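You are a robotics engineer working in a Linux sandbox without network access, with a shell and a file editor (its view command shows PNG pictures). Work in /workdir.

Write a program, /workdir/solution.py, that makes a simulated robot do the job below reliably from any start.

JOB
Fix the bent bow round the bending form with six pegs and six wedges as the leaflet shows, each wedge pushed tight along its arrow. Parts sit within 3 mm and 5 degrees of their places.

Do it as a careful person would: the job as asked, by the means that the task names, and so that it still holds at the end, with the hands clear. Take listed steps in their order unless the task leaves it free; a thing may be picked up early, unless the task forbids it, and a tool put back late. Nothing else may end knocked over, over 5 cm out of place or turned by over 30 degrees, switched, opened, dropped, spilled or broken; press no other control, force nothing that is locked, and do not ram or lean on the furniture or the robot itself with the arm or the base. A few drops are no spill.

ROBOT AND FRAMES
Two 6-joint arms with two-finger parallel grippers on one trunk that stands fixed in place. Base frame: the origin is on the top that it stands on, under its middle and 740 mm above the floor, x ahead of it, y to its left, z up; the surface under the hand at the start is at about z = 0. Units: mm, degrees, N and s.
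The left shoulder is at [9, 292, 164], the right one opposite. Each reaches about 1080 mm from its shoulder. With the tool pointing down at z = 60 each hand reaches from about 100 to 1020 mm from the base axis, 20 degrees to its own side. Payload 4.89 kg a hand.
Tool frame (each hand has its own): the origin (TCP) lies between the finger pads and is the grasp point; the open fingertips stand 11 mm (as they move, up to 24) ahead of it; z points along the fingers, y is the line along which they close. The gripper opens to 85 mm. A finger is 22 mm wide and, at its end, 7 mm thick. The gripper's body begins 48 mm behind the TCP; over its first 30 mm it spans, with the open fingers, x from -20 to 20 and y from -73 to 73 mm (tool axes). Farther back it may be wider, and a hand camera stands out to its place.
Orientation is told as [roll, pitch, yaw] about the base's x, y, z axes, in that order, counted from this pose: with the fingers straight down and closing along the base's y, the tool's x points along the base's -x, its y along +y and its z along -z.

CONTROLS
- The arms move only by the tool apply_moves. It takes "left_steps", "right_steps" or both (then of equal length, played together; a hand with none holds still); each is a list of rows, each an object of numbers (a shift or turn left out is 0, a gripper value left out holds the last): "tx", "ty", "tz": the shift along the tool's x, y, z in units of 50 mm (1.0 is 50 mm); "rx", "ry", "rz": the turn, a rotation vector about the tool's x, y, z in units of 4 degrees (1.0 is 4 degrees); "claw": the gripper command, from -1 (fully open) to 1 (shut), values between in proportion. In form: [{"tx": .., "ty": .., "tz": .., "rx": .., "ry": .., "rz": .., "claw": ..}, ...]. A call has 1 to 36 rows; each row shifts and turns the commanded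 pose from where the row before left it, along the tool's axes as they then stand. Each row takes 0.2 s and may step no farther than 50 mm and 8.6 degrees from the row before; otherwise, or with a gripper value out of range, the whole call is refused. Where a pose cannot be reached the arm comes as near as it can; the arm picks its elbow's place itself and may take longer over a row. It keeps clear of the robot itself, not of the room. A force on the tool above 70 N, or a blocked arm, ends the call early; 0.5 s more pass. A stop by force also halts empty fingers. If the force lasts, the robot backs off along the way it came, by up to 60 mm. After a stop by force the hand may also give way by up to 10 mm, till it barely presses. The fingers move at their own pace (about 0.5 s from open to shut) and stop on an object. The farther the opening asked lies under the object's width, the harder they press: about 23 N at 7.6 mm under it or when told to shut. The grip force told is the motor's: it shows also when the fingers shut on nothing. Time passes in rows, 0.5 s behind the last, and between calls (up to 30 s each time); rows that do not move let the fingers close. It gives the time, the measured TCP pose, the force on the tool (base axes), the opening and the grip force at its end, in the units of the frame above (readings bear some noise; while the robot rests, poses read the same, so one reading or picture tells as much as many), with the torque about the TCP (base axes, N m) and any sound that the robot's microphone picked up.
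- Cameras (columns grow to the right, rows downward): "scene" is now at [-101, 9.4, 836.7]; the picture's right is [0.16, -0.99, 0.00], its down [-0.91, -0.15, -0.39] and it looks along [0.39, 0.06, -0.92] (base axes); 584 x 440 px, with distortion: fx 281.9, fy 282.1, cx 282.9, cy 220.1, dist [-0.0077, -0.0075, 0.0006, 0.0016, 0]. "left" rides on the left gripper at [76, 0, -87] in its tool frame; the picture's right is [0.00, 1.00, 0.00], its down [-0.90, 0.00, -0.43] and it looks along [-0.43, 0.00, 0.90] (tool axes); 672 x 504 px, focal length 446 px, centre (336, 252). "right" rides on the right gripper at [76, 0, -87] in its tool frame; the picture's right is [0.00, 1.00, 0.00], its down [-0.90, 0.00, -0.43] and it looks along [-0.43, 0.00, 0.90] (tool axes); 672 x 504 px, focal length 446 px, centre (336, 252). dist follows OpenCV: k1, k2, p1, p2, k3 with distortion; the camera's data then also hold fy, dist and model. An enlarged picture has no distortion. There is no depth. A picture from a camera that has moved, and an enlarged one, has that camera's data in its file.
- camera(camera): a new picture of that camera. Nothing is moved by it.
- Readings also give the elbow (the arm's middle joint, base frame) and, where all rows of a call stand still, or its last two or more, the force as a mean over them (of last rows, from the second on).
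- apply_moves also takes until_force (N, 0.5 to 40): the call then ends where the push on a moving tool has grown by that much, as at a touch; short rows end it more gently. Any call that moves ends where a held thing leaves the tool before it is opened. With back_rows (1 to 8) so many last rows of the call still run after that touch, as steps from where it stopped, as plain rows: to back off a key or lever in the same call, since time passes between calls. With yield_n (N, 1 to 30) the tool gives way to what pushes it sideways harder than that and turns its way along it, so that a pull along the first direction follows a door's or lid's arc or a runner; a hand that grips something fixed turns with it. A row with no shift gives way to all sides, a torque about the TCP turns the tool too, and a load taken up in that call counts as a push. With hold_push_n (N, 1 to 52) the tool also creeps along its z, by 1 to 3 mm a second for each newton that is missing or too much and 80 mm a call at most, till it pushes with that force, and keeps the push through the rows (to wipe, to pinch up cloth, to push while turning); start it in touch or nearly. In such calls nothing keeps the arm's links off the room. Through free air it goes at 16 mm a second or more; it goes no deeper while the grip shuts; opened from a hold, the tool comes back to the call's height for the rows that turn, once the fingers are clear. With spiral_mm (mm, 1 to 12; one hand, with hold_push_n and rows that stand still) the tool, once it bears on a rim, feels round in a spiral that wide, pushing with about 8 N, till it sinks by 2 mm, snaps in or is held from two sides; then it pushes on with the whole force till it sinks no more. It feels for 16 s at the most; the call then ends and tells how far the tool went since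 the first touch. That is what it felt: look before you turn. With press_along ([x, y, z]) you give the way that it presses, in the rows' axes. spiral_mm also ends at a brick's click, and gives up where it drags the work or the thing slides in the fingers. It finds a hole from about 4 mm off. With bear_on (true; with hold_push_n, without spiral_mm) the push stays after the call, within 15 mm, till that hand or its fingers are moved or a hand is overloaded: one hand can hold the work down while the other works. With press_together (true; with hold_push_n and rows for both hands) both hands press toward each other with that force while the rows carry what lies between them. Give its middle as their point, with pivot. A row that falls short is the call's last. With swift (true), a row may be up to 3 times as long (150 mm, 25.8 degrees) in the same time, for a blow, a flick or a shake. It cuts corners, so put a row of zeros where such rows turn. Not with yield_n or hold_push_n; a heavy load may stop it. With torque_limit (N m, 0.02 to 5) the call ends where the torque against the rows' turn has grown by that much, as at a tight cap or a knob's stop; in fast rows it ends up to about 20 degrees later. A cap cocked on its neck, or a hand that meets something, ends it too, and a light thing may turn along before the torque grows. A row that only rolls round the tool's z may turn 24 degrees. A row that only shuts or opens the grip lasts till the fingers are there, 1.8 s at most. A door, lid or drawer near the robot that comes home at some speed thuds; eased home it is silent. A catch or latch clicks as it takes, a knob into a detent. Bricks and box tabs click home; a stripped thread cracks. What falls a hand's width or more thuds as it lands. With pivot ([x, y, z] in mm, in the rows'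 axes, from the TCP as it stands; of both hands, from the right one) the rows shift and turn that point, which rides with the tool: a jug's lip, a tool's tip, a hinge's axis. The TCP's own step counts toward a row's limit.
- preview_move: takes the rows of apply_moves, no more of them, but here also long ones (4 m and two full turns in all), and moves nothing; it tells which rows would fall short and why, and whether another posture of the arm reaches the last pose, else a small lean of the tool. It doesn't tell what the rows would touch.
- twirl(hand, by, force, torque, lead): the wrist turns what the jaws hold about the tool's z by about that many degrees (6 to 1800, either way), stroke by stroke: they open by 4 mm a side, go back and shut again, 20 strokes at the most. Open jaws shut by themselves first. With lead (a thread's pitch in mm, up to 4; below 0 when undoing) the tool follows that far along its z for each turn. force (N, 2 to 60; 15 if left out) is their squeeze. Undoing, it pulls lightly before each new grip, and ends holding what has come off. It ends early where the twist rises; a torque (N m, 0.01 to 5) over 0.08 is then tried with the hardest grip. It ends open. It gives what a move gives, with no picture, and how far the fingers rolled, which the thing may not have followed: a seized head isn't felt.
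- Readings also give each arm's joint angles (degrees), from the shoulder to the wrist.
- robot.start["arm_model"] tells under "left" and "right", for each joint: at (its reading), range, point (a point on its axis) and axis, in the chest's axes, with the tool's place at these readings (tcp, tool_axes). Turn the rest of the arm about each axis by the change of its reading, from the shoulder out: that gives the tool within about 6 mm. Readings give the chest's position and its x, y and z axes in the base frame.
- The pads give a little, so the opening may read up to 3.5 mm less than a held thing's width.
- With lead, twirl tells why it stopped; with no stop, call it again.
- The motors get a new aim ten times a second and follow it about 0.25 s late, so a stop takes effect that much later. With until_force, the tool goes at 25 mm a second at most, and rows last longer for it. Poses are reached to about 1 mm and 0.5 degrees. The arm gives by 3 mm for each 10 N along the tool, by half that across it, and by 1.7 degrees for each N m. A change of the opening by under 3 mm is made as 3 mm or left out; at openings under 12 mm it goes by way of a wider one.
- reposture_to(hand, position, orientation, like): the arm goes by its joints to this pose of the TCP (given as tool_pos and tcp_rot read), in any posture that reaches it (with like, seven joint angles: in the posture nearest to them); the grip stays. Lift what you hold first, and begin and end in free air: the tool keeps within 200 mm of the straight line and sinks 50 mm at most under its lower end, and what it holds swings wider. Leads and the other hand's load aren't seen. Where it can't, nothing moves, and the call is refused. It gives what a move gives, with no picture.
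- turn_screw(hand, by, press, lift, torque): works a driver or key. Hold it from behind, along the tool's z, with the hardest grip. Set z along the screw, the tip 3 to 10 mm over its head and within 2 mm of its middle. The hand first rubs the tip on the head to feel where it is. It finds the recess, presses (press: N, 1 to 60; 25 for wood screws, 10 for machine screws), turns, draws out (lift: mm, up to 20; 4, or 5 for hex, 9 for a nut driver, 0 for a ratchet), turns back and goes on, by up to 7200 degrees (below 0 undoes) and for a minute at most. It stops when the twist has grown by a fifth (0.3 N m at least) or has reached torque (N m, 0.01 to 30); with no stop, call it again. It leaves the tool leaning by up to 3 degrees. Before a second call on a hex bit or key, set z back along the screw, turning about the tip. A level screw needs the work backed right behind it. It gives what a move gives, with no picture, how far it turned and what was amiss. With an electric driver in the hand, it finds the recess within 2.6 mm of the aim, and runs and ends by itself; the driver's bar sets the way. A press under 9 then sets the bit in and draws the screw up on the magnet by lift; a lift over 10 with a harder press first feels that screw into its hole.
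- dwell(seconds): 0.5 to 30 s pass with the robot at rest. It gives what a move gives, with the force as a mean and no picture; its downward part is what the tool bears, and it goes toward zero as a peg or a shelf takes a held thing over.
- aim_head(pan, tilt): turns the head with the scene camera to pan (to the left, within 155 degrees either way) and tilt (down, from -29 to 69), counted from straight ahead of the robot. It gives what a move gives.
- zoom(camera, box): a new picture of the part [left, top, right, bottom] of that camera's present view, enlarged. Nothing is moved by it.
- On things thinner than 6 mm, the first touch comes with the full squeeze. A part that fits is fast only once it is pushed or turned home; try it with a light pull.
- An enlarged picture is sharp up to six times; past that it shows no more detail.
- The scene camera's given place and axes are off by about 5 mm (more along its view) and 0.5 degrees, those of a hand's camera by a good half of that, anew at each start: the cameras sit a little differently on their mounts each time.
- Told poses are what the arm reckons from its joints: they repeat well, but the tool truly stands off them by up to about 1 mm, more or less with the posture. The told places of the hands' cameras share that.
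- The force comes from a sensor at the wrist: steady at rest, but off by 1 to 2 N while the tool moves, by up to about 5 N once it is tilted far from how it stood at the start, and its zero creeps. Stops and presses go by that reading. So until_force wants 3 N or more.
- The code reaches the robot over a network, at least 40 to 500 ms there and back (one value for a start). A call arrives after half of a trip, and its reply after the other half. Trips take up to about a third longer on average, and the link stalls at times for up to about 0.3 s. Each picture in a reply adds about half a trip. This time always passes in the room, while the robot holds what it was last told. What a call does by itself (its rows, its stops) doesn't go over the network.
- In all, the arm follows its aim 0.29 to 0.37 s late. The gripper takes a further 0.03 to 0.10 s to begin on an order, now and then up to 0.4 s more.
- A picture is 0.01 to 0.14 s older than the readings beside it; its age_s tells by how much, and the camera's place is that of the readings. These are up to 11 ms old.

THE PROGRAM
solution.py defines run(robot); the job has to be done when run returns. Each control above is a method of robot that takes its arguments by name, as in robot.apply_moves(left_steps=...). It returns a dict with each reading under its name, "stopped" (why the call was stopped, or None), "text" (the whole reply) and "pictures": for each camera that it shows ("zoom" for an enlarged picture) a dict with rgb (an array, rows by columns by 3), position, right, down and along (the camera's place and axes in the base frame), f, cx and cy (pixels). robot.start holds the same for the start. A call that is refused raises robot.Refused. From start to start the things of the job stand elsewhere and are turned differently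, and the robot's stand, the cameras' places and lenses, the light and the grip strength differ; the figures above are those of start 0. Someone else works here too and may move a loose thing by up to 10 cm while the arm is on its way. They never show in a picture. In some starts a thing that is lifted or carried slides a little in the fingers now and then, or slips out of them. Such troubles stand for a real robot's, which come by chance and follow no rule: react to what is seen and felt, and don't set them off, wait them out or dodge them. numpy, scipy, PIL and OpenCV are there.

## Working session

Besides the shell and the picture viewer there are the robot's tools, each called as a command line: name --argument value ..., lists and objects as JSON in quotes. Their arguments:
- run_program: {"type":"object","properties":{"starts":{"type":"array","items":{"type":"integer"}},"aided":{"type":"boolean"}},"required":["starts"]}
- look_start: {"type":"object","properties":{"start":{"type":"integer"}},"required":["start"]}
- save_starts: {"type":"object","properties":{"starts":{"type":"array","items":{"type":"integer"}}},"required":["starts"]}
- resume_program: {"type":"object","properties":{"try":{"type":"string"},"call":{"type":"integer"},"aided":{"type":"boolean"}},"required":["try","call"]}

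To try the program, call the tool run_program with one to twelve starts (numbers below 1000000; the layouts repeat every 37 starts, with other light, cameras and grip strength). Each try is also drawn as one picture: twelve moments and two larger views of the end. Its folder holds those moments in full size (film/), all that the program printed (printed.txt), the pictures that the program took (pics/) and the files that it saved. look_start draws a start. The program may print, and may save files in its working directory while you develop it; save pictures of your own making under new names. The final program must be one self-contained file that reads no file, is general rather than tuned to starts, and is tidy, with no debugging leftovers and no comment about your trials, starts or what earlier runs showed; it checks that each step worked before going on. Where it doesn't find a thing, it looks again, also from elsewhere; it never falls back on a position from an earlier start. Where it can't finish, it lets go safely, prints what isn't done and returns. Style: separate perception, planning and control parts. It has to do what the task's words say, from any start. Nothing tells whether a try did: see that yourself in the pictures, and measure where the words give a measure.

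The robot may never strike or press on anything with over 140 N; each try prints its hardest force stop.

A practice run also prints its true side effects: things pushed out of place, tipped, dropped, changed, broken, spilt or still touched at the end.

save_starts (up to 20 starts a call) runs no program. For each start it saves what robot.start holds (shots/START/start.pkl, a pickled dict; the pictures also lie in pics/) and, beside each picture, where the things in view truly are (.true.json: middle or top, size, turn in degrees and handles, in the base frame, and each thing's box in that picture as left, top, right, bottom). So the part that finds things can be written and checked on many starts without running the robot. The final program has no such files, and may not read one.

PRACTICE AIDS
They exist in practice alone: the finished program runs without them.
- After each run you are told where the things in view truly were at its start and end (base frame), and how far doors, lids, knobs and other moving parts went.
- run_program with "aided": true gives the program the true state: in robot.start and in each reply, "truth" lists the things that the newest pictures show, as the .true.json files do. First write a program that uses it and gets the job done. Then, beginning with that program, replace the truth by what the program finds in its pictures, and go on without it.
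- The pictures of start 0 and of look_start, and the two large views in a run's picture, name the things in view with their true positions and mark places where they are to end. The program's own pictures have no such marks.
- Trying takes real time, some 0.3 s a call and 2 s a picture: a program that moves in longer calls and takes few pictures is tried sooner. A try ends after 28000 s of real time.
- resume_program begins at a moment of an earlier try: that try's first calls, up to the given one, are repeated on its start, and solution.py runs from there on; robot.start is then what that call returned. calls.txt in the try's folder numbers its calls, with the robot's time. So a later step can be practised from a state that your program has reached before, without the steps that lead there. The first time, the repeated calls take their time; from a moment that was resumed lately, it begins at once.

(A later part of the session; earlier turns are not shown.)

```bash
cd /workdir && cat src/00_head.py src/10_geometry.py
```

```text
"""Wedge a bent bow round a bending form.

The leaflet's steps are: lay the bow round the form, set the six pegs, drive
the three wedges on the left and then the three on the right.

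The file has five parts:
  geometry    the shapes of the parts and of the hand, and the ways to hold a part
  perception  finds the board and the parts by fitting their shapes to pictures
  planning    the arms' reach, clear routes and the choice of part, arm and grip
  control     the hands and the cameras
  the job     the steps; each is checked, and taken up again if it has not worked

Lengths are in mm, angles in degrees, forces in N; a pose is a 4 x 4 matrix.
"""

import contextlib
import itertools
from collections import namedtuple

import cv2
import numpy as np
from scipy import ndimage
from scipy.optimize import least_squares
from scipy.spatial.transform import Rotation


class Trouble(Exception):
    """A step did not work out; it may be tried again."""


class NoWay(Trouble):
    """A pose cannot be reached from here."""


class Lost(Trouble):
    """A part is not where it should be, and has to be looked for near `place`."""

    def __init__(self, shape, place, what):
        super().__init__(f"the {shape.name} {what}")
        self.shape, self.place = shape, place


# =============================================================================
# Geometry: poses, the shapes of the parts and the ways to hold them
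# =============================================================================

def shift(x=0.0, y=0.0, z=0.0):
    pose = np.eye(4)
    pose[:3, 3] = x, y, z
    return pose


def turn(x=0.0, y=0.0, z=0.0):
    """The pose for a rotation vector."""
    pose = np.eye(4)
    pose[:3, :3] = Rotation.from_rotvec([x, y, z], degrees=True).as_matrix()
    return pose


def step_pose(six):
    """The pose for three shifts and a rotation vector."""
    return shift(*six[:3]) @ turn(*six[3:])


def level(x, y, z, yaw):
    """An upright pose."""
    return shift(x, y, z) @ turn(z=yaw)


def inverse(pose):
    return np.linalg.inv(pose)


def carry(pose, points):
    """Points of a pose's own frame, in the frame that the pose is given in."""
    return np.asarray(points, float) @ pose[:3, :3].T + pose[:3, 3]


def place_of(pose):
    return pose[:3, 3]


def yaw_of(pose):
    return np.degrees(np.arctan2(pose[1, 0], pose[0, 0]))


def tilt_of(pose):
    """The angle between a pose's z axis and the vertical, up or down."""
    return np.degrees(np.arccos(min(1.0, abs(pose[2, 2]))))


def rotation_of(pose):
    return Rotation.from_matrix(pose[:3, :3]).as_rotvec(degrees=True)


def apart(a, b):
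    """The distance between two poses as seen from above."""
    return np.linalg.norm(a[:2, 3] - b[:2, 3])


def difference(a, b):
    """The distance and the angle between two poses."""
    between = inverse(a) @ b
    return np.linalg.norm(place_of(between)), np.linalg.norm(rotation_of(between))


def wrap(angle):
    return (angle + 180.0) % 360.0 - 180.0


def unit(vectors):
    return vectors / np.maximum(np.linalg.norm(vectors, axis=-1, keepdims=True), 1e-9)


def circle(angles):
    """Level unit vectors."""
    angles = np.radians(angles)
    return np.stack([np.cos(angles), np.sin(angles), np.zeros_like(angles)], -1)


def lattice(xs, ys, zs):
    """All points with these coordinates."""
    return np.stack(np.meshgrid(xs, ys, zs, indexing="ij"), -1).reshape(-1, 3).astype(float)


def oblong(low, high):
    return np.array([(low[0], low[1]), (high[0], low[1]), (high[0], high[1]), (low[0], high[1])])


def outward_normals(outline):
    sides = unit(np.roll(outline, -1, 0) - outline)
    return np.c_[sides[:, 1], -sides[:, 0], np.zeros(len(sides))]


class Solid:
    """A convex prism, as the planes of its faces. The arms keep `margin` off it."""

    def __init__(self, pose, outline, bottom, top, margin=0.0):
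        outline = np.asarray(outline, float)[:, :2]
        outward = outward_normals(outline)
        self.normals = np.vstack([outward, (0, 0, 1), (0, 0, -1)]) @ pose[:3, :3].T
        self.offsets = (np.r_[(outward[:, :2] * outline).sum(1), top, -bottom]
                        + self.normals @ place_of(pose))
        self.top = max(carry(pose, np.c_[outline, np.full(len(outline), z)])[:, 2].max()
                       for z in (bottom, top))
        self.margin = margin

    def distance(self, points):
        return (points @ self.normals.T - self.offsets).max(-1)

    def blocks(self, eye, points, grown):
        """Which points it hides from the eye, when grown by so much."""
        slopes = (points - eye) @ self.normals.T + 1e-9
        meets = (self.offsets + grown - self.normals @ eye) / slopes
        enters = np.where(slopes < 0, meets, 0.0).max(-1)
        return enters < np.where(slopes > 0, meets, 1.0).min(-1).clip(max=1.0)


class Rod:
    """A link of the robot: a capsule, or one for each pose of a track."""

    top, margin = np.inf, 0.0

    def __init__(self, start, end, radius):
        self.start, self.end, self.radius = np.asarray(start), np.asarray(end), radius

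    def distance(self, points):
        axis = (self.end - self.start)[..., None, :]
        offsets = points - self.start[..., None, :]
        share = ((offsets * axis).sum(-1) / (axis * axis).sum(-1)).clip(0, 1)
        return np.linalg.norm(offsets - share[..., None] * axis, axis=-1) - self.radius

    def blocks(self, eye, points, grown):
        """Which points it hides from the eye, when grown by so much."""
        sight, axis = unit(points - eye), self.end - self.start
        start, axis = (vector - (vector * sight).sum(-1, keepdims=True) * sight
                       for vector in (self.start - eye, axis))
        share = (-(start * axis).sum(-1) / ((axis * axis).sum(-1) + 1e-9)).clip(0, 1)
        depth = ((self.start + share[..., None] * (self.end - self.start) - eye) * sight).sum(-1)
        depth = depth.clip(0, np.linalg.norm(points - eye, axis=-1))
        return self.distance(eye + sight * depth[..., None]) < grown


class Shape:
    """An upright prism with chamfered rims, as points along its edges.

    Each point has the direction of its edge and the normals of the two faces
    that meet there. The origin lies at half height.
    """

    def __init__(self, name, outline, height, chamfer, spacing, pieces=None):
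        outline = np.array(outline, float)[:, :2]
        self.name, self.height, self.pieces = name, height, pieces or [outline]
        outward = outward_normals(outline)
        before = np.roll(outward, 1, 0)
        mitre = (outward + before) / (1 + (outward * before).sum(1, keepdims=True))
        up = np.tile([0.0, 0.0, 1.0], (len(outline), 1))
        corners = np.c_[outline, np.zeros(len(outline))]
        wall = up * (height / 2 - chamfer)
        edges = [(corners - wall, corners + wall, before, outward)]
        for sense in (1, -1):
            bevel = unit(outward + sense * up)
            rim = corners - chamfer * mitre + sense * up * height / 2
            for ring, face in ((rim, sense * up), (corners + sense * wall, outward)):
                edges.append((ring, np.roll(ring, -1, 0), face, bevel))
        samples = []
        for start, end, one, other in zip(*(np.vstack(part) for part in zip(*edges))):
            count = max(1, round(np.linalg.norm(end - start) / spacing))
            for share in (np.arange(count) + 0.5) / count:
                samples.append((start + share * (end - start), unit(end - start), one, other))
        self.points, self.tangents, self.faces, self.other_faces = map(np.array, zip(*samples))
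        self.sharp = (self.faces * self.other_faces).sum(1) < 0.8
        self.centre = (self.points.min(0) + self.points.max(0)) / 2
        self.sparse = self.points[np.unique(np.round(self.points / 9), axis=0,
                                            return_index=True)[1]]

    def edges(self, pose, eye, creases=False):
        """Points on the outline (or the creases) seen from eye, and the way out across it."""
        points = carry(pose, self.points)
        axes = pose[:3, :3].T
        sight = unit(points - eye)
        one, other = self.faces @ axes, self.other_faces @ axes
        sees_one, sees_other = (one * sight).sum(1) < 0, (other * sight).sum(1) < 0
        chosen = (sees_one & sees_other & self.sharp) if creases else (sees_one != sees_other)
        points, facing = points[chosen], (one + other)[chosen]
        across = np.cross(self.tangents[chosen] @ axes, sight[chosen])
        plain = np.linalg.norm(across, axis=1) > 0.25
        across = unit(across) * np.sign((across * facing).sum(1, keepdims=True))
        return points[plain], across[plain]

    def solids(self, pose, margin=0.0):
        return [Solid(pose, piece, -self.height / 2, self.height / 2, margin)
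                for piece in self.pieces]


# ---- the parts
# The bow and the board have their origin at the centre of the arc and x toward
# the crown; the wedge has x toward its thin end.

BOW_INNER, BOW_OUTER, BOW_LEG = 100.2, 114.2, 95.0
BOW_MIDDLE = (BOW_INNER + BOW_OUTER) / 2
WEDGE_LENGTH, WEDGE_THICK, WEDGE_THIN = 60.0, 18.0, 4.0
WEDGE_TAPER = np.degrees(np.arctan((WEDGE_THICK - WEDGE_THIN) / 2 / WEDGE_LENGTH))
PEG_RADIUS = 8.0


def u_line(radius, leg, step=10):
    """A half circle with a straight leg at each end."""
    arc = circle(np.arange(-90, 91, step))[:, :2] * radius
    return np.vstack([(-leg, -radius), arc, (-leg, radius)])


def bow_shape():
    outline = np.vstack([u_line(BOW_OUTER, BOW_LEG), u_line(BOW_INNER, BOW_LEG)[::-1]])
    outer, inner = u_line(BOW_OUTER, BOW_LEG, 15), u_line(BOW_INNER, BOW_LEG, 15)
    pieces = list(np.stack([outer[:-1], outer[1:], inner[1:], inner[:-1]], 1))
    return Shape("bow", outline, 20.0, 0.6, 7.0, pieces)


BOW = bow_shape()
WEDGE = Shape("wedge", [(-30, -9), (30, -2), (30, 2), (-30, 9)], 22.0, 0.5, 2.5)
PEG = Shape("peg", circle(np.arange(0, 360, 15)) * PEG_RADIUS, 68.0, 1.5, 3.0,
            [circle(np.arange(0, 360, 30)) * PEG_RADIUS * 1.03])
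BLOCK = Shape("peg block", oblong((-72.5, -47.5), (72.5, 47.5)), 26.0, 1.5, 6.0)
LEAFLET = Shape("leaflet", oblong((-150, -210), (150, 210)), 3.0, 0.5, 12.0)
ARROW_HEAD = Shape("arrow", [(0, -5), (11.8, 0), (0, 5)], 0.1, 0.01, 0.8)

BLOCK_SLOTS = lattice((-50, 0, 50), (-25, 25), [6.0])  # where the pegs' feet stand

# ---- the board

BOARD_TOP, FORM_TOP, HOLE_DEPTH = 30.0, 54.0, 25.0
BOARD_OUTLINE, FORM_OUTLINE = oblong((-123, -170), (161, 170)), u_line(100.0, 90.0, 15)
HOLE_RADIUS, SCREW_RADIUS, HOLE_OFFSET = 7.9, 4.4, 18.7
SCREWS = np.vstack([lattice((-110.2, 148.2), (-157.8, 157.8), [BOARD_TOP + 0.6]),
                    lattice([-50], (-50, 50), [FORM_TOP + 0.6]), [(50, 0, FORM_TOP + 0.6)]])
BOW_SEAT = shift(z=BOARD_TOP + BOW.height / 2)
DRAWN_ADVANCE = 26.1  # how far past its peg the leaflet draws a wedge's tip

WedgeState = namedtuple("WedgeState", "advance gap swing")


class Station:
    """One hole of the board with its arrow.

    The frame lies on the board at the bow's outer face with x along the arrow;
    the hole is on the side that `side` (1 left, -1 right) gives for -y.
    """

    def __init__(self, name, side, angle, down_leg=0.0):
        self.name, self.side, self.on_leg = name, side, down_leg > 0
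        self.lean = 15.0 if angle < 45 else 0.0  # of the hand, off the leaflet behind the crown
        self.frame = (turn(z=side * angle) @ shift(BOW_OUTER, side * down_leg, BOARD_TOP)
                      @ turn(z=side * 90))
        self.hole = carry(self.frame, (0, -side * HOLE_OFFSET, 0))
        self.peg = shift(*self.hole) @ shift(z=PEG.height / 2 - HOLE_DEPTH)
        self.drawn = WedgeState(DRAWN_ADVANCE, 0.0, 0.0 if self.on_leg else -1.4)
        along, out = (13.4, 37.6) if self.on_leg else (12.9, 38.1)
        self.arrow = self.frame @ level(along, -side * out, 0.1, side * self.drawn.swing)

    def wedge_at(self, advance, gap, swing):
        """A wedge's pose, its tip `advance` past the peg and `gap` off the bow,
        its thick end swung out by `swing`."""
        return (self.frame @ shift(advance, -self.side * gap, WEDGE.height / 2)
                @ turn(z=self.side * (swing + WEDGE_TAPER))
                @ shift(-WEDGE_LENGTH / 2, -self.side * WEDGE_THIN / 2))

    def state_of(self, wedge):
        local = inverse(self.frame) @ wedge
        x, y, _ = carry(local, (WEDGE_LENGTH / 2, self.side * WEDGE_THIN / 2, 0))
        return WedgeState(x, -self.side * y, self.side * yaw_of(local) - WEDGE_TAPER)


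# On each side the crown comes first, to seat the bow, and the leg before the
# shoulder, whose wedge would lie in its way.
STATIONS = [Station(f"{word} {name}", side, *where)
            for word, side in (("left", 1), ("right", -1))
            for name, where in (("crown", (21.4,)), ("leg", (90.0, 58.4)), ("shoulder", (71.4,)))]
HOLES = np.array([station.hole for station in STATIONS]) - (0, 0, 1.0)

# ---- the hand, in its tool frame

FINGERS_DOWN = turn(y=180)
FINGERTIP, FINGER_HALF_WIDTH, PAD_DEPTH, FULL_OPENING = 24.0, 11.0, 8.0, 85.0
PAD = shift(z=FINGERTIP - PAD_DEPTH)  # the part of the pads that holds
HAND_CAMERA = shift(76, 0, -87) @ turn(y=-25.4) @ turn(z=90)
CAMERA_BOXES = [((20, -28, -122), (100, 28, -80)), ((-57, -28, -125), (-20, 28, -80))]


def hand_down(x, y, z, yaw):
    """A tool pose with the fingers straight down; the camera looks on toward `yaw`."""
    return level(x, y, z, yaw) @ FINGERS_DOWN


def gripper_boxes(opening):
    """The gripper as boxes (low corner, high corner)."""
    tip, half = np.interp(opening, (20, 40, 60, 85), (FINGERTIP, 22.5, 19, 11)), opening / 2
    widest = np.interp(opening, (0, 60), (65, 73))
    one_side = [((-11, half, tip - 6), (11, half + 7, tip)),
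                ((-11, half, tip - 24), (11, half + 14, tip - 6)),
                ((-11, half, tip - 40), (11, half + 20, tip - 24)),
                ((-16, half, tip - 65), (16, min(half + 42, widest), tip - 40)),
                ((-20, 0, -85), (20, widest, max(-48, tip - 65)))]
    return one_side + [((a[0], -b[1], a[2]), (b[0], -a[1], b[2])) for a, b in one_side]


def gripper_solids(tool, opening):
    return [Solid(tool, oblong(low, high), low[2], high[2]) for low, high in gripper_boxes(opening)]


# ---- how parts rest, and how they can be held

Grip = namedtuple("Grip", "pose opening width")
Posture = namedtuple("Posture", "shape rest alike shifting turning", defaults=((), ()))
Posture.__doc__ = """A way to rest: the pose over the spot, and the turns that leave it looking
the same. With the `shifting` grips it can be put elsewhere as it lies. `turning` has pairs of
another posture and the grips that lead to it; the posture that the part is used in has none.
Grips are given in the spot's frame."""


def grips(x, y, low, heading, leans, width, room=7.0):
    """Grips at (x, y) that close across `heading`, their lowest corner at `low`.

    The wrist leans toward the heading. Each comes with the camera on either side.
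    """
    found = []
    for lean, flip in itertools.product(leans, (180, 0)):
        cos, sin, _ = circle(abs(lean))
        pad = level(x, y, low + PAD_DEPTH * cos + FINGER_HALF_WIDTH * sin, heading)
        found.append(Grip(pad @ turn(y=lean) @ turn(z=flip) @ FINGERS_DOWN @ inverse(PAD),
                          width + 2 * room, width))
    return found


def joined(lists):
    return list(itertools.chain.from_iterable(lists))


def bow_grips(angle, leans=(0,), down_leg=0.0):
    """Grips across the bow, so far round from its crown."""
    x, y, _ = circle(angle) * BOW_MIDDLE
    return grips(x - down_leg, y, 3.0, angle + 90, leans, BOW_OUTER - BOW_INNER, 9.0)


def wedge_grips(x, face, leans=(0,), low=4.0, room=7.0):
    """Grips with one pad flat on a face; the other bears on its rear edge."""
    rear = max(x - FINGER_HALF_WIDTH, -WEDGE_LENGTH / 2)
    slope = np.tan(np.radians(WEDGE_TAPER))
    return grips(x, -face * (x - rear) * slope, low, -face * WEDGE_TAPER, leans,
                 (WEDGE_THICK + WEDGE_THIN) / 2 - 2 * rear * slope, room)


def end_grips(length):
    """Grips from end to end, for what lies along a wall. Wide-open fingers are shorter."""
    upright = joined(grips(0, (front + rear) / 2, 2, 90 + np.degrees((front - rear) / length),
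                           [0], length, 6)
                     for front, rear in itertools.product((0, 8, -8), repeat=2))
    leaned = grips(0, 0, 2, 90, (25, -25, 45, -45), length, 6)
    return [grip._replace(pose=grip.pose @ shift(z=5)) for grip in upright + leaned]


LEANS = (0, 20, -20, 40, -40)
BOW_FLAT = Posture(BOW, shift(z=10), (0,), joined(
    [bow_grips(angle, LEANS[:3]) for angle in (0, 30, -30, 60, -60, 85, -85)]
    + [bow_grips(angle, LEANS[:3], 25) for angle in (90, -90)]))
PEG_UPRIGHT = Posture(PEG, shift(z=34), range(0, 180, 30), grips(0, 0, 50, 0, LEANS, 16))
PEG_LYING = Posture(PEG, shift(z=8) @ turn(y=90), (0, 180),
                    joined(grips(x, 0, 2, 0, LEANS[:3], 16) for x in (0, 26)) + end_grips(68),
                    [(PEG_UPRIGHT,
                      joined(grips(x, 0, 2, 0, (45, 55), 16, 10) for x in (16, 24, 2)))])
WEDGE_UPRIGHT = Posture(WEDGE, shift(z=11), (0,), end_grips(WEDGE_LENGTH) + joined(
    wedge_grips(x, face, LEANS, low) for x in (-12, -26, 4) for face, low in ((1, 4), (-1, 10))))
WEDGE_ON_END = Posture(WEDGE, shift(z=30) @ turn(y=-90), (0, 180),
                       grips(0, 0, 20, 90, LEANS[:3], 22),
                       [(WEDGE_UPRIGHT, grips(-5, 0, 12, 0, (-45,), 15, 9))])
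WEDGE_ON_SIDE = Posture(WEDGE, shift(z=5.46) @ turn(y=WEDGE_TAPER) @ turn(x=90), (0,),
                        joined(grips(x, 0, 2, 0, LEANS[:3], 22) for x in (-8, -28, 12))
                        + end_grips(WEDGE_LENGTH),
                        [(WEDGE_ON_END, joined(grips(x, 0, 2, 0, (50, 40), 22) for x in (-6, 4)))])
WEDGE_ON_TIP = Posture(WEDGE, shift(z=30) @ turn(y=90), (0, 180), grips(0, 0, 30, 90, [0], 22),
                       [(WEDGE_UPRIGHT, grips(5.5, 0, 33, 0, (45, 35, 55), 17)),
                        (WEDGE_ON_SIDE, grips(0, 9.5, 30, 90, (40, 30), 22))])
BLOCK_FLAT = Posture(BLOCK, shift(z=13), (0, 180))
LEAFLET_LEANING = Posture(LEAFLET, shift(z=132) @ turn(y=-60), (0,))

POSTURES = {BOW: [BOW_FLAT], PEG: [PEG_UPRIGHT, PEG_LYING], BLOCK: [BLOCK_FLAT],
            WEDGE: [WEDGE_UPRIGHT, WEDGE_ON_SIDE, WEDGE_ON_END, WEDGE_ON_TIP],
            LEAFLET: [LEAFLET_LEANING]}


class Part:
    """A thing at rest. `spot` is the frame on the surface under it."""

    def __init__(self, posture, spot):
        self.posture, self.spot, self.shape = posture, spot, posture.shape
        self.pose = spot @ posture.rest
        self.solids = self.shape.solids(self.pose, margin=1.5)

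    @property
    def centre(self):
        return carry(self.pose, self.shape.centre)

    def is_like(self, other):
        return self.posture is other.posture and apart(self.spot, other.spot) < 12


def resting(posture, pose):
    """The part that is at a pose in a posture."""
    return Part(posture, pose @ inverse(posture.rest))


def leaning(shape, pose):
    """A part at any pose, in the posture that this is nearest to."""
    alike = [pose @ turn(z=roll) @ turn(x=flip) for flip in (0, 180)
             for roll in (range(0, 360, 3) if shape is PEG else [0])]
    return resting(*max(itertools.product(POSTURES[shape], alike),
                        key=lambda pair: pair[1][2, :3] @ pair[0].rest[2, :3]))
```

```bash
cd /workdir && cat src/24_bench.py src/40_control.py
```

```text
# ---- what stands where

class Bench:
    """The table with the board, the things that lie about and those in their places."""

    def __init__(self, board, table):
        self.table = table
        self.loose, self.fitted = [], {}
        self.set_board(board)

    def set_board(self, board):
        self.board = board
        far, wide = self.table[1][0] + 20, 3000
        self.top = Solid(board, oblong((-wide, -wide), (wide, wide)), -wide, 0)
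        self.wall = Solid(board, oblong((far, -wide), (wide, wide)), 0, wide)
        self.fixture = [Solid(board, BOARD_OUTLINE, 0, BOARD_TOP),
                        Solid(board, FORM_OUTLINE, 0, FORM_TOP)]

    def all_of(self, shape):
        return [part for part in self.loose if part.shape is shape]

    def forget(self, *parts):
        self.loose = [part for part in self.loose if part not in parts]

    def note(self, part):
        """Enter a part, in place of an older sighting of it."""
        reach = 18 if part.shape in (PEG, WEDGE) else np.inf
        self.forget(*(old for old in self.all_of(part.shape) if apart(old.spot, part.spot) < reach))
        self.loose.append(part)

    def room(self):
        """The table, the wall and the leaflet with the space behind it."""
        return [self.top, self.wall] + [
            Solid(leaflet.pose, LEAFLET.pieces[0], -300, LEAFLET.height / 2)
            for leaflet in self.all_of(LEAFLET)]

    def things(self, but=None):
        """The solids of the board and of all parts."""
        return self.fixture + joined(
            part.solids for part in self.loose + list(self.fitted.values())
            if part is not but and part.shape is not LEAFLET)

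    def backdrop(self, shape):
        """What may hide a loose part of a shape, and is known to be none."""
        known = [part for part in self.loose if part.shape not in (shape, LEAFLET)
                 and not in_block(part)] + list(self.fitted.values())
        if shape is not BLOCK:
            known += filter(in_block, self.loose)
        return (self.fixture + joined(part.solids for part in known)
                + ([] if shape is LEAFLET else self.room()[2:]))

    def on_table(self, points, margin=0.0):
        local = carry(inverse(self.board), points)[..., :2]
        return ((local > self.table[0] + margin) & (local < self.table[1] - margin)).all(-1)

    def on_board(self, point):
        return self.fixture[0].distance(np.r_[point[:2], 1.0]) < 0

    def is_fitted(self, part):
        """Whether a sighting is of a part that is in its place."""
        return any(other.shape is part.shape and apart(other.pose, part.pose) < 22
                   for other in self.fitted.values())

    def grounded(self, points):
        """The points, moved onto the surface that a thing would rest on there."""
        points = np.array(points, float) * (1, 1, 0)
        heights = [solid.top * (solid.distance(points + (0, 0, 1)) < 0)
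                   for solid in self.fixture + joined(block.solids for block in self.all_of(BLOCK))]
        points[..., 2] = np.max(heights, axis=0)
        return points

    def spots(self, step):
        """A grid of points over the table top."""
        low, high = self.table
        return carry(self.board, grid_of(np.arange(low[0], high[0], step),
                                         np.arange(low[1], high[1], step)))


# ---- finding the loose things

Search = namedtuple("Search", "blur least reach step yaw_step score sure heights")
Search.__doc__ = """How a shape is searched for: as a patch of its colour that stands out by at
`least` so much after a `blur`, and then within `reach` of the patch. A pose counts from a
`score` and a sureness on. What leans on something is sought at `heights` over the ground."""
SEARCHES = {WEDGE: Search(7, 0.15, 20, 4, 12, 0.2, 0.6, (0, 12)),
            PEG: Search(7, 0.12, 28, 4, 12, 0.22, 0.35, (0, 12)),
            BOW: Search(60, 0.02, 130, 10, 8, 0.1, 0.6, (15, 35, 55)),
            BLOCK: Search(25, 0.3, 40, 8, 10, 0.1, 0.6, ()),
            LEAFLET: Search(70, 0.3, 130, 13, 6, 0.1, 0.6, ())}


def sureness(views, shape, fit, others, least_seen=0.25):
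    """How sure a fit is, from 0 to 1."""
    return float(fit.support * ramp(colour_share(views, shape, fit.pose, others), 0.0, 0.5)
                 * ramp(fit.seen, least_seen, 2 * least_seen) * ramp(fit.weakest, -0.4, 0.4))


def overlap(part, solids):
    """How deep a part would reach into the table or into other things."""
    middles = [np.r_[piece.mean(0)[:2], 0] for piece in part.shape.pieces]
    points = carry(part.pose, np.vstack([part.shape.sparse, middles]))
    return -min([points[:, 2].min()] + [solid.distance(points).min() for solid in solids])


def refit(views, part, others, reach=3.0, least_seen=0.25):
    """A resting part fitted anew, and how sure that is."""
    size = np.abs(part.shape.points[:, 0]).max()
    spin = 0 if part.posture is PEG_UPRIGHT else np.degrees(reach / size)
    fit = fit_shape(views, part.shape, part.pose, (reach, reach, 0, 0, 0, spin), reach,
                    others=others)
    return resting(part.posture, fit.pose), sureness(views, part.shape, fit, others, least_seen)


def level_poses(views, shape, centre, heights):
    """For each posture that has any likeness, its likeliest pose round `centre`."""
    search = SEARCHES[shape]
    for posture in POSTURES[shape]:
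        yaws = np.arange(0, 360 / len(posture.alike), search.yaw_step)
        if posture is PEG_UPRIGHT:
            yaws = [0]
        elif shape is LEAFLET:
            yaws = np.arange(-30, 31, search.yaw_step)
        offsets = np.arange(-search.reach, search.reach + 1, search.step)
        pose, score = sweep(views, shape, [level(*centre, yaw) @ posture.rest for yaw in yaws],
                            lattice(offsets, offsets, heights), search.step)
        if score > search.score:
            yield posture, pose


def narrow_down(views, shape, pose, step, free):
    """A likelier pose within a step. Unless it is `free`, it stays level at its height."""
    pivot = shift(*carry(pose, shape.centre))
    angle = np.degrees(step / np.linalg.norm(shape.points - shape.centre, axis=1).max())
    tilts, spins = ([(-angle, 0, angle)] * 2 if free else ([0], np.linspace(-2, 2, 7) * angle))
    poses = [pivot @ turn(*each) @ inverse(pivot) @ pose for each in lattice(tilts, tilts, spins)]
    offsets = np.linspace(-step, step, 5)
    return sweep(views, shape, poses, lattice(offsets, offsets, offsets if free else [0]),
                 step / 2)[0]


def best_of(sightings, others):
    """The surest of the pairs of part and sureness that has room among other things."""
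    return max((pair for pair in sightings if overlap(pair[0], others) < 3),
               key=lambda pair: pair[1], default=(None, 0.0))


def identify(views, shape, centre, others):
    """The part that rests flat near `centre`, and how sure that is."""
    step, found = SEARCHES[shape].step, []
    for posture, pose in level_poses(views, shape, centre, [0]):
        pose = narrow_down(views, shape, pose, step, free=False)
        found.append(refit(views, resting(posture, pose), others, max(3.0, step / 2)))
    return best_of(found, others)


def identify_leaning(views, shape, centre, others):
    """The part that leans on something near `centre`, and how sure that is."""
    found = []
    for _, pose in level_poses(views, shape, centre, SEARCHES[shape].heights):
        for step in (12, 12, 8, 8, 5, 3):
            pose = narrow_down(views, shape, pose, step, free=True)
        fit = fit_shape(views, shape, pose, [3] * 6, others=others)
        found.append((leaning(shape, fit.pose), sureness(views, shape, fit, others, 0.6)))
    return best_of(found, others)


def patches(views, bench, shape, others):
    """The places where the views show something of a shape's colour, the plainest first."""
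    search, step = SEARCHES[shape], 4.0
    ground = bench.grounded(bench.spots(step)) if shape in (PEG, WEDGE) else bench.spots(step)
    middles = ground + (0, 0, min(posture.rest[2, 3] for posture in POSTURES[shape]))
    shown = np.array([view.shows(middles, others) for view in views])
    cover = (shown * [view.sample(view.likeness(shape), middles) for view in views]).sum(0)
    cover = cover / np.maximum(shown.sum(0), 1) * bench.on_table(middles, 10 + search.blur / 2)
    if shape is not LEAFLET:
        for solid in bench.room()[2:]:
            cover *= solid.distance(middles) > 5
    cover = (ndimage.gaussian_filter(cover, search.blur / step)
             - ndimage.gaussian_filter(cover, 4 * search.blur / step, mode="constant"))
    peaks = (cover > search.least) & (
        cover == ndimage.maximum_filter(cover, round(2 * search.reach / step)))
    return ground[peaks][np.argsort(-cover[peaks])]


def find_parts(views, bench, shape, doubt=0.0):
    """The loose parts of a shape that the views show, pegs in their block aside.

    With some `doubt` it also gives those that are worth a closer look.
    """
    others = bench.backdrop(shape)
    sightings = [refit(views, resting(PEG_UPRIGHT, bench.board @ station.peg), others, 2.0)
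                 for station in STATIONS if shape is PEG]
    centres = list(patches(views, bench, shape, others)[:12])
    if shape is BOW:  # it does not stand out on the board
        centres.append(place_of(bench.board))
    for centre in centres:
        part, sure = identify(views, shape, centre, others)
        if sure < 0.75 and len(views) > 1 and SEARCHES[shape].heights:
            other, rival = identify_leaning(views, shape, centre, others)
            if rival > sure + 0.12:
                part, sure = other, rival
        sightings.append((part, sure))
    found = []
    for part, sure in sorted(sightings, key=lambda pair: -pair[1]):
        if (sure > SEARCHES[shape].sure - doubt and bench.on_table(part.centre)
                and not bench.is_fitted(part)
                and all(apart(part.pose, other.pose) > 15 for other in found)):
            found.append(part)
    return found if shape in (PEG, WEDGE) else found[:1]


def search_spots(view, bench, arms):
    """Spots all over the table, first those where the most is hidden from a view."""
    spots = bench.spots(200).reshape(-1, 3) + (100, 100, 0)
    spots = spots[bench.on_table(spots)]
    patch = lattice(np.arange(-90, 91, 20), np.arange(-90, 91, 20), [0])
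    points = bench.grounded(spots[:, None] + patch) + (0, 0, 5)
    hidden = ~view.shows(points, arms + bench.things()) & bench.on_table(points)
    return list(spots[np.argsort(-hidden.mean(1), kind="stable")])


def in_block(part):
    return part.posture is PEG_UPRIGHT and abs(part.spot[2, 3] - BLOCK_SLOTS[0, 2]) < 0.3


def pegs_in(views, bench, block):
    """The pegs that stand in a block just seen, or that may do so out of sight."""
    unmoved = any(block.is_like(old) for old in bench.all_of(BLOCK))

    def is_there(peg):
        if share_shown(views, peg) > 0.7:
            return refit(views, peg, block.solids, 2.0)[1] > 0.4
        return not unmoved or any(peg.is_like(old) for old in bench.all_of(PEG))

    slots = (Part(PEG_UPRIGHT, block.spot @ shift(*slot)) for slot in BLOCK_SLOTS)
    return list(filter(is_there, slots))


def share_shown(views, part, others=()):
    """How much of a part lies in the best of the views."""
    return max(view.shows(carry(part.pose, part.shape.sparse), others).mean() for view in views)


# =============================================================================
# Control: the hands and the cameras
# =============================================================================

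MOST_ROWS, ROW_SHIFT, ROW_TURN = 36, 50.0, 4.0
STILL = {"tx": 0.0}
FELL_SHORT = "fell short"


class Link:
    """The robot with its latest readings."""

    def __init__(self, robot):
        self.robot, self.reading = robot, robot.start


class Head:
    """The scene camera."""

    def __init__(self, link):
        self.link, self.mount, self.colour = link, np.eye(4), np.zeros(3)
        self.whole = View(link.robot.start["pictures"]["scene"], self.mount)

    def aim(self, pan, tilt):
        self.link.reading = self.link.robot.aim_head(pan=pan, tilt=tilt)
        self.whole = View(self.link.robot.camera(camera="scene")["pictures"]["scene"], self.mount)

    def look(self, centre=None, reach=None):
        """A view of all, or of what lies within `reach` of `centre`."""
        box = np.r_[0, 0, self.whole.size - 1]
        if centre is not None:
            corners = self.whole.pixels(centre + lattice((-reach, reach), (-reach, reach), [0]))
            box = np.r_[corners.min(0), corners.max(0)].clip(0, np.tile(box[2:], 2))
        reply = self.link.robot.zoom(camera="scene", box=[int(edge) for edge in box])
        return View(reply["pictures"]["zoom"], self.mount).balance(self.colour)


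class Hand:
    """One arm with its gripper and its camera."""

    def __init__(self, link, name):
        self.link, self.name = link, name
        start = link.robot.start
        self.arm = Arm(start["arm_model"][name], np.array(start["chest position"]))
        self.mount, self.colour = np.eye(4), np.zeros(3)
        self.partner = None  # the other hand
        self.board = None  # where this arm's own reckoning has the board
        self.load = None
        self.taken = None  # the move by which the load was picked up
        self.last_start = self.pose  # where its last journey began

    def _read(self, key):
        return self.link.reading[f"{self.name}_{key}"]

    @property
    def pose(self):
        angles = Rotation.from_euler("xyz", self._read("tcp_rot"), degrees=True)
        return shift(*self._read("tool_pos")) @ turn(*angles.as_rotvec(degrees=True)) @ FINGERS_DOWN

    @property
    def opening(self):
        return self._read("gripper_width")

    @property
    def force(self):
        return np.array(self._read("ft_force"))

    def rest_of_robot(self):
        return TRUNK + self.partner.arm.as_obstacles(self.partner.pose)

    def look(self, robot_hides=True):
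        """A view from the hand's camera."""
        picture = self.link.robot.camera(camera=self.name)["pictures"][self.name]
        robot = (gripper_solids(self.pose, self.opening) + self.arm.links(self.pose)
                 + self.rest_of_robot())
        return View(picture, self.mount, robot if robot_hides else []).balance(self.colour)

    def _rows(self, track):
        """The rows that lead from the present pose along a track."""
        steps = inverse(np.concatenate([[self.pose], track[:-1]])) @ track
        return [dict(zip(("tx", "ty", "tz", "rx", "ry", "rz"),
                         np.r_[place_of(step) / ROW_SHIFT, rotation_of(step) / ROW_TURN].tolist()))
                for step in steps]

    def _play(self, rows, **options):
        """Play rows. Returns why they were stopped, if they were."""
        self.link.reading = self.link.robot.apply_moves(**{f"{self.name}_steps": rows}, **options)
        stopped = self.link.reading["stopped"]
        if self.load and (self.opening < 3 or "left the tool" in (stopped or "")):
            (shape, held), self.load = self.load, None
            raise Lost(shape, carry(self.pose @ held, shape.centre), "slipped from the hand")
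        return stopped

    def _trace(self, track, opening=None, **options):
        """Go along a track. Returns why it ended early, if it did."""
        for first in range(0, len(track), MOST_ROWS - 1):
            piece = track[first:first + MOST_ROWS - 1]
            rows = self._rows(piece) + [STILL]
            if opening is not None and first == 0:
                rows[0]["claw"] = claw_for(opening)
            allowed = 8 + 0.015 * difference(self.pose, piece[-1])[0]
            stopped = self._play(rows, **options)
            if stopped or difference(self.pose, piece[-1])[0] > allowed:
                return stopped or FELL_SHORT
        return None

    def reaches(self, track):
        """Whether the robot finds every pose of a track in reach."""
        picked = np.unique(np.linspace(0, len(track) - 1, MOST_ROWS).round().astype(int))
        reply = self.link.robot.preview_move(**{f"{self.name}_steps": self._rows(track[picked])})
        return "fall short" not in reply["text"]

    def follow(self, stops, pace, opening=None, touch=None):
        """Go through stops at `pace` mm a row, or till a push of `touch` N is felt.

        Tells whether it ended at such a touch; any other stop is trouble. An arm
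        that falls short goes back the way that it came.
        """
        origin, track = self.pose, track_through(stops, pace, 8.0)
        stopped = self._trace(track, opening, **({} if touch is None else {"until_force": touch}))
        if stopped == FELL_SHORT:
            come = np.argmin([sum(difference(self.pose, pose)) for pose in track])
            self._trace(np.concatenate([[origin], track[:come]])[::-1])
            raise NoWay(f"the {self.name} hand {stopped}")
        if stopped and "as was asked" not in stopped:
            raise Trouble(f"the {self.name} hand {stopped}")
        return bool(stopped)

    def move(self, *goals, pace=20.0, opening=None, touch=None):
        """Go straight from pose to pose."""
        stops = [self.arm.coordinates(pose) for pose in (self.pose, *goals)]
        return self.follow(stops, pace, opening, touch)

    def move_exactly(self, goal, pace):
        """Go to a pose, and make up for what is then still missing."""
        self.move(goal, pace=pace)
        distance, angle = difference(self.pose, goal)
        if distance > 1.0 or angle > 0.6:
            self.move(goal)

    def press(self, force, slide=0.0, **options):
        """Push along the fingers for two seconds, and slide so far along the tool's x."""
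        rows = [STILL] * 5 + [{"tx": slide / 5 / ROW_SHIFT}] * 5
        self._play(rows, hold_push_n=force, **options)

    def set_opening(self, opening):
        self._play([{"claw": claw_for(opening)}, STILL])

    def release(self, opening):
        self.load = None
        self.set_opening(opening)


def claw_for(opening):
    return float(np.clip(1 - 2 * opening / FULL_OPENING, -1, 1))
```

```bash
cd /workdir && ls runs | tail -12; ls runs/047_start16 | head -20; wc runs/047_start16/log.txt; cat dev/x_drop.py dev/x_drop_cfg.py; cat dev/tail.py
```

```text
045_start501
045_start502
045_start513
046_start486
047_start16
047_start17
047_start27
047_start35
047_start5
047_start6
047_start7
047_start9
calls.txt
film
film.png
log.txt
pics
printed.txt
solution.py
state_142.pkl
state_162.pkl
state_180.pkl
state_197.pkl
state_214.pkl
state_262.pkl
state_279.pkl
state_476.pkl
state_573.pkl
state_603.pkl
state_64.pkl
state_780.pkl
v006_leafl0.jpg
  1079  16852 112554 runs/047_start16/log.txt

# ---------------- practice only: open the fingers in mid-carry
import random
DROP={'left':None,'p':{'bow':0.6,'peg':0.5,'wedge':0.4},'rows':(3,26),'done':False,'rng':None}
ATTEMPTS=5
_play0=Hand._play
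def _play1(self,rows,**o):
    if DROP['rng'] is None: DROP['rng']=random.Random(int(sum(self.link.robot.start['left_tool_pos'])*10)+DROP.get('seed',0))
    if not self.load or o: 
        if not self.load: DROP['left']=None; DROP['armed']=False
        return _play0(self,rows,**o)
    if not DROP.get('armed'):
        DROP['armed']=True; rng=DROP['rng']
        if not DROP['done'] and rng.random()<DROP['p'][self.load.shape.name]: DROP['left']=rng.randint(*DROP['rows'])
    k=DROP['left']
    if k is None: return _play0(self,rows,**o)
    if k>=len(rows):
        DROP['left']-=len(rows); return _play0(self,rows,**o)
    rows=[dict(r) for r in rows[:k+4]][:36]; rows[min(k,len(rows)-1)]['claw']=claw_for(self.opening+9)
    R=self.link.robot; key=f'{self.name}_steps'
    R.apply_moves(**{key:rows}); R.apply_moves(**{key:[STILL]*3}); self.link.reading=R.apply_moves(**{key:[{'claw':1.0},STILL]})
    DROP['left']=None; DROP['done']=True; DROP['armed']=False
    if self.opening>3: log('DROP failed'); return None
    (shape,held),self.load=self.load,None
    log('DROP',shape.name,say(self.pose@held))
    raise Lost(shape,carry(self.pose@held,shape.centre),'was let fall')
Hand._play=_play1
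def _lf(r,job,shape,point):
    log('  TRUTH',[(t['centre'],t['yaw'],t['tilt']) for t in DEV['truth'] if shape.name in t['name'] and 'block' not in t['name'] and not (t['tilt']<2 and t['centre'][2] in (39,40,41) and shape is not BOW)])
hook('look_for',_lf,Finder)
def main(robot):
    job=Job(robot); bad=0
    for step in job.steps():
        DROP['done']=False
        if not job.attempt(*step):
            print('FAILED',step[0]); bad+=1
            if bad>1 or 'bow' in step[0] or 'find' in step[0] or 'peg' in step[0]: break
    job.withdraw()
_p0=print
def print(*a):
    if str(a[0]).startswith('done'): log('#####',*a,'| call',DEV['calls'])
    else: _p0(*a)
DROP['p']={'bow':0.8,'peg':0.12,'wedge':0.7}; DROP['rows']=(2,34); ATTEMPTS=8
_p1=print
def print(*a):
    if 'let fall' in str(a[0]): log('#####',*a,'| call',DEV['calls'])
    else: _p1(*a)

# ---------------- development hooks
import pickle,sys,time,traceback,builtins
np.set_printoptions(suppress=True,precision=2,linewidth=200)
_G=globals(); LOG=open('log.txt','w'); DEV={'calls':0,'truth':[],'n':0,'t0':time.time()}
def log(*a): builtins.print(*a,file=LOG,flush=True)
def print(*a,**k):
    if sys.exc_info()[0] and not issubclass(sys.exc_info()[0],Trouble): builtins.print('ODD ERROR',repr(sys.exc_info()[1])[:150]); log(traceback.format_exc())
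    builtins.print(*a); log('#####',*a,'| call',DEV['calls'],'real %.0f'%(time.time()-DEV['t0']))
def say(p): return f"({p[0,3]:.1f},{p[1,3]:.1f},{p[2,3]:.1f}) yaw {yaw_of(p):.1f} tilt {tilt_of(p):.1f}"
def near(name,p,r=45): return [(t['centre'],t['yaw'],t['tilt']) for t in DEV['truth'] if name in t['name'] and (name=='peg block' or 'block' not in t['name']) and np.hypot(*(np.array(t['centre'][:2])-p[:2,3]))<r]
class Spy:
    def __init__(s,r): s.r=r; s.start=r.start; s.Refused=r.Refused
    def __getattr__(s,k):
        f=getattr(s.r,k)
        def call(**o):
            DEV['calls']+=1; r=f(**o)
            if r.get('truth'): DEV['truth']=r['truth']
            who=sys._getframe(2).f_code.co_name+'<'+sys._getframe(3).f_code.co_name+'<'+sys._getframe(4).f_code.co_name
            if k=='apply_moves':
                n='left' if 'left_steps' in o else 'right'
                extra=[f'{a}={b}' for a,b in r.items() if a not in('t','text','truth','stopped','pictures','taken') and not a.startswith(('left_','right_','chest','head','stopped in','left joints','right joints'))]
                log(f" {DEV['calls']} t{r['t']} {n[0]} {who} rows {len(o[n+'_steps'])}",r[n+'_tool_pos'],r[n+'_tcp_rot'],'F',r[n+'_ft_force'],'T',r[n+'_ft_torque'],'w',r[n+'_gripper_width'],('STOP '+r['stopped'][:130]) if r['stopped'] else '',*extra)
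            elif k=='preview_move':
                if 'short' in r['text']: log(f" {DEV['calls']} preview",r['text'][:40],r['text'][r['text'].find('('):][:90])
            else: log(f" {DEV['calls']} {k} {who}",o)
            return r
        return call
def snap(view,tag,*fits):
    im=np.clip(view.tone**2-4,0,255).astype(np.uint8)
    for shape,pose in fits:
        for u,v in view.pixels(shape.edges(pose,view.eye)[0]):
            if abs(u)<5000 and abs(v)<5000: cv2.circle(im,(int(round(u*8)),int(round(v*8))),4,(0,255,0),-1,cv2.LINE_AA,3)
    cv2.imwrite(f"v{DEV['calls']:03d}_{tag}.jpg",im[...,::-1])
def hook(name,after,owner=None):
    f=getattr(owner,name) if owner else _G[name]
    def g(*a,**k):
        r=f(*a,**k); after(r,*a,**k); return r
    setattr(owner,name,g) if owner else _G.__setitem__(name,g)
def pname(p): return [k for k,v in _G.items() if v is p][0]
def _fp(r,views,bench,shape,**k):
    log('  find',shape.name,[(pname(p.posture),say(p.spot),near(shape.name,p.pose)) for p in r])
    if r:
        for i,view in enumerate(views): snap(view,shape.name[:5]+str(i),*[(shape,p.pose) for p in r])
hook('find_parts',_fp)
hook('identify',lambda r,view,shape,c,*a: log('   identify',shape.name,c.round(),r[0] and (pname(r[0].posture),say(r[0].spot)),round(r[1],2)))
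def _rf(r,views,part,*a,**k):
    if sys._getframe(2).f_code.co_name not in('identify','<listcomp>','find_parts'): log('   refit',part.shape.name,say(r[0].spot),round(r[1],2),near(part.shape.name,r[0].pose,25))
    if 'least_seen' in k: snap(views[0],'hover',(part.shape,r[0].pose))
hook('refit',_rf)
def _rl(r,view,tool,shape,held,others):
    d=inverse(PAD)@r[0]@inverse(held)@PAD
    log('  load',shape.name,'moved',place_of(d),rotation_of(d),round(r[1],2),say(tool@r[0]),near(shape.name,tool@r[0],25)); snap(view,'load',(shape,tool@r[0]))
hook('refit_load',_rl)
def _rw(r,view,board,st,*a):
    p=board@st.wedge_at(*r[0]); log('  wedge',np.array(r[0]),round(r[1],2),near('wedge',p,25)); snap(view,'wedge',(WEDGE,p),(ARROW_HEAD,board@st.arrow))
hook('read_wedge',_rw)
hook('board_at_arrow',lambda r,v,b,*a: log('  arrow',(r-b)[:2,3]))
hook('calibrate',lambda r,*a,**k: log('  CAL',place_of(r[0]),rotation_of(r[0]),say(r[1])))
hook('read_bow',lambda r,*a: log('  bow',say(r[0]),round(r[1],2)))
hook('find_table',lambda r,*a: log('  table',r))
hook('approach',lambda r,*a: log('  MOVE',pname(r.part.posture),say(r.part.spot),'take',say(r.take@FINGERS_DOWN),'target',say(r.target),'parked',r.parked,'w',round(r.grip.width)),Handler)
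class _P(pickle.Pickler):
    def persistent_id(s,o):
        if isinstance(o,(Shape,Posture)): return pname(o)
        if isinstance(o,Station): return STATIONS.index(o)+1000
        if isinstance(o,Link): return 'link'
        if isinstance(o,type) and _G.get(o.__name__) is o: return o.__name__
class _U(pickle.Unpickler):
    def persistent_load(s,k): return s.link if k=='link' else STATIONS[k-1000] if isinstance(k,int) else _G[k]
def _save(job,name):
    st=dict(job.__dict__,spent=[],just_seen=[],refuted=[]); st['head']=(job.head.mount,job.head.colour); st['busy']=job.hands.index(job.busy)
    part=lambda p:(p.posture,p.spot)
    st['hands']=[(h.mount,h.colour,h.board,h.load and tuple(h.load)) for h in job.hands]
    b=job.bench; st['bench']=b and (b.board,b.table,[part(p) for p in b.loose],{k:part(p) for k,p in b.fitted.items()})
    with open(f"state_{DEV['calls']}.pkl",'wb') as f: _P(f).dump((name,st))
def load_state(robot,path,start):
    s0=pickle.load(open(f'/workdir/shots/{start%37}/start.pkl','rb'))
    robot.start=dict(robot.start,arm_model=s0['arm_model'],pictures=s0['pictures'])
    for k,v in s0.items(): robot.start.setdefault(k,v)
    job=Job(robot); u=_U(open(path,'rb')); u.link=job.link; name,st=u.load()
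    job.head.mount,job.head.colour=st.pop('head'); job.busy=job.hands[st.pop('busy')]
    for h,v in zip(job.hands,st.pop('hands')): h.mount,h.colour,h.board,h.load=*v[:3],v[3] and Load(*v[3])
    b=st.pop('bench'); job.bench=Bench(*b[:2]); job.bench.loose=[Part(*p) for p in b[2]]; job.bench.fitted={k:Part(*p) for k,p in b[3].items()}
    job.__dict__.update(st); DEV['calls']=int(path.split('_')[-1][:-4])
    return job,name
hook('attempt',lambda r,job,name,*a: _save(job,name),Job)
_run=run
def main(robot): _run(robot)
def run(robot):
    try: main(Spy(robot))
    except Exception as e: log(traceback.format_exc()); print('CRASH',repr(e)[:200])
```

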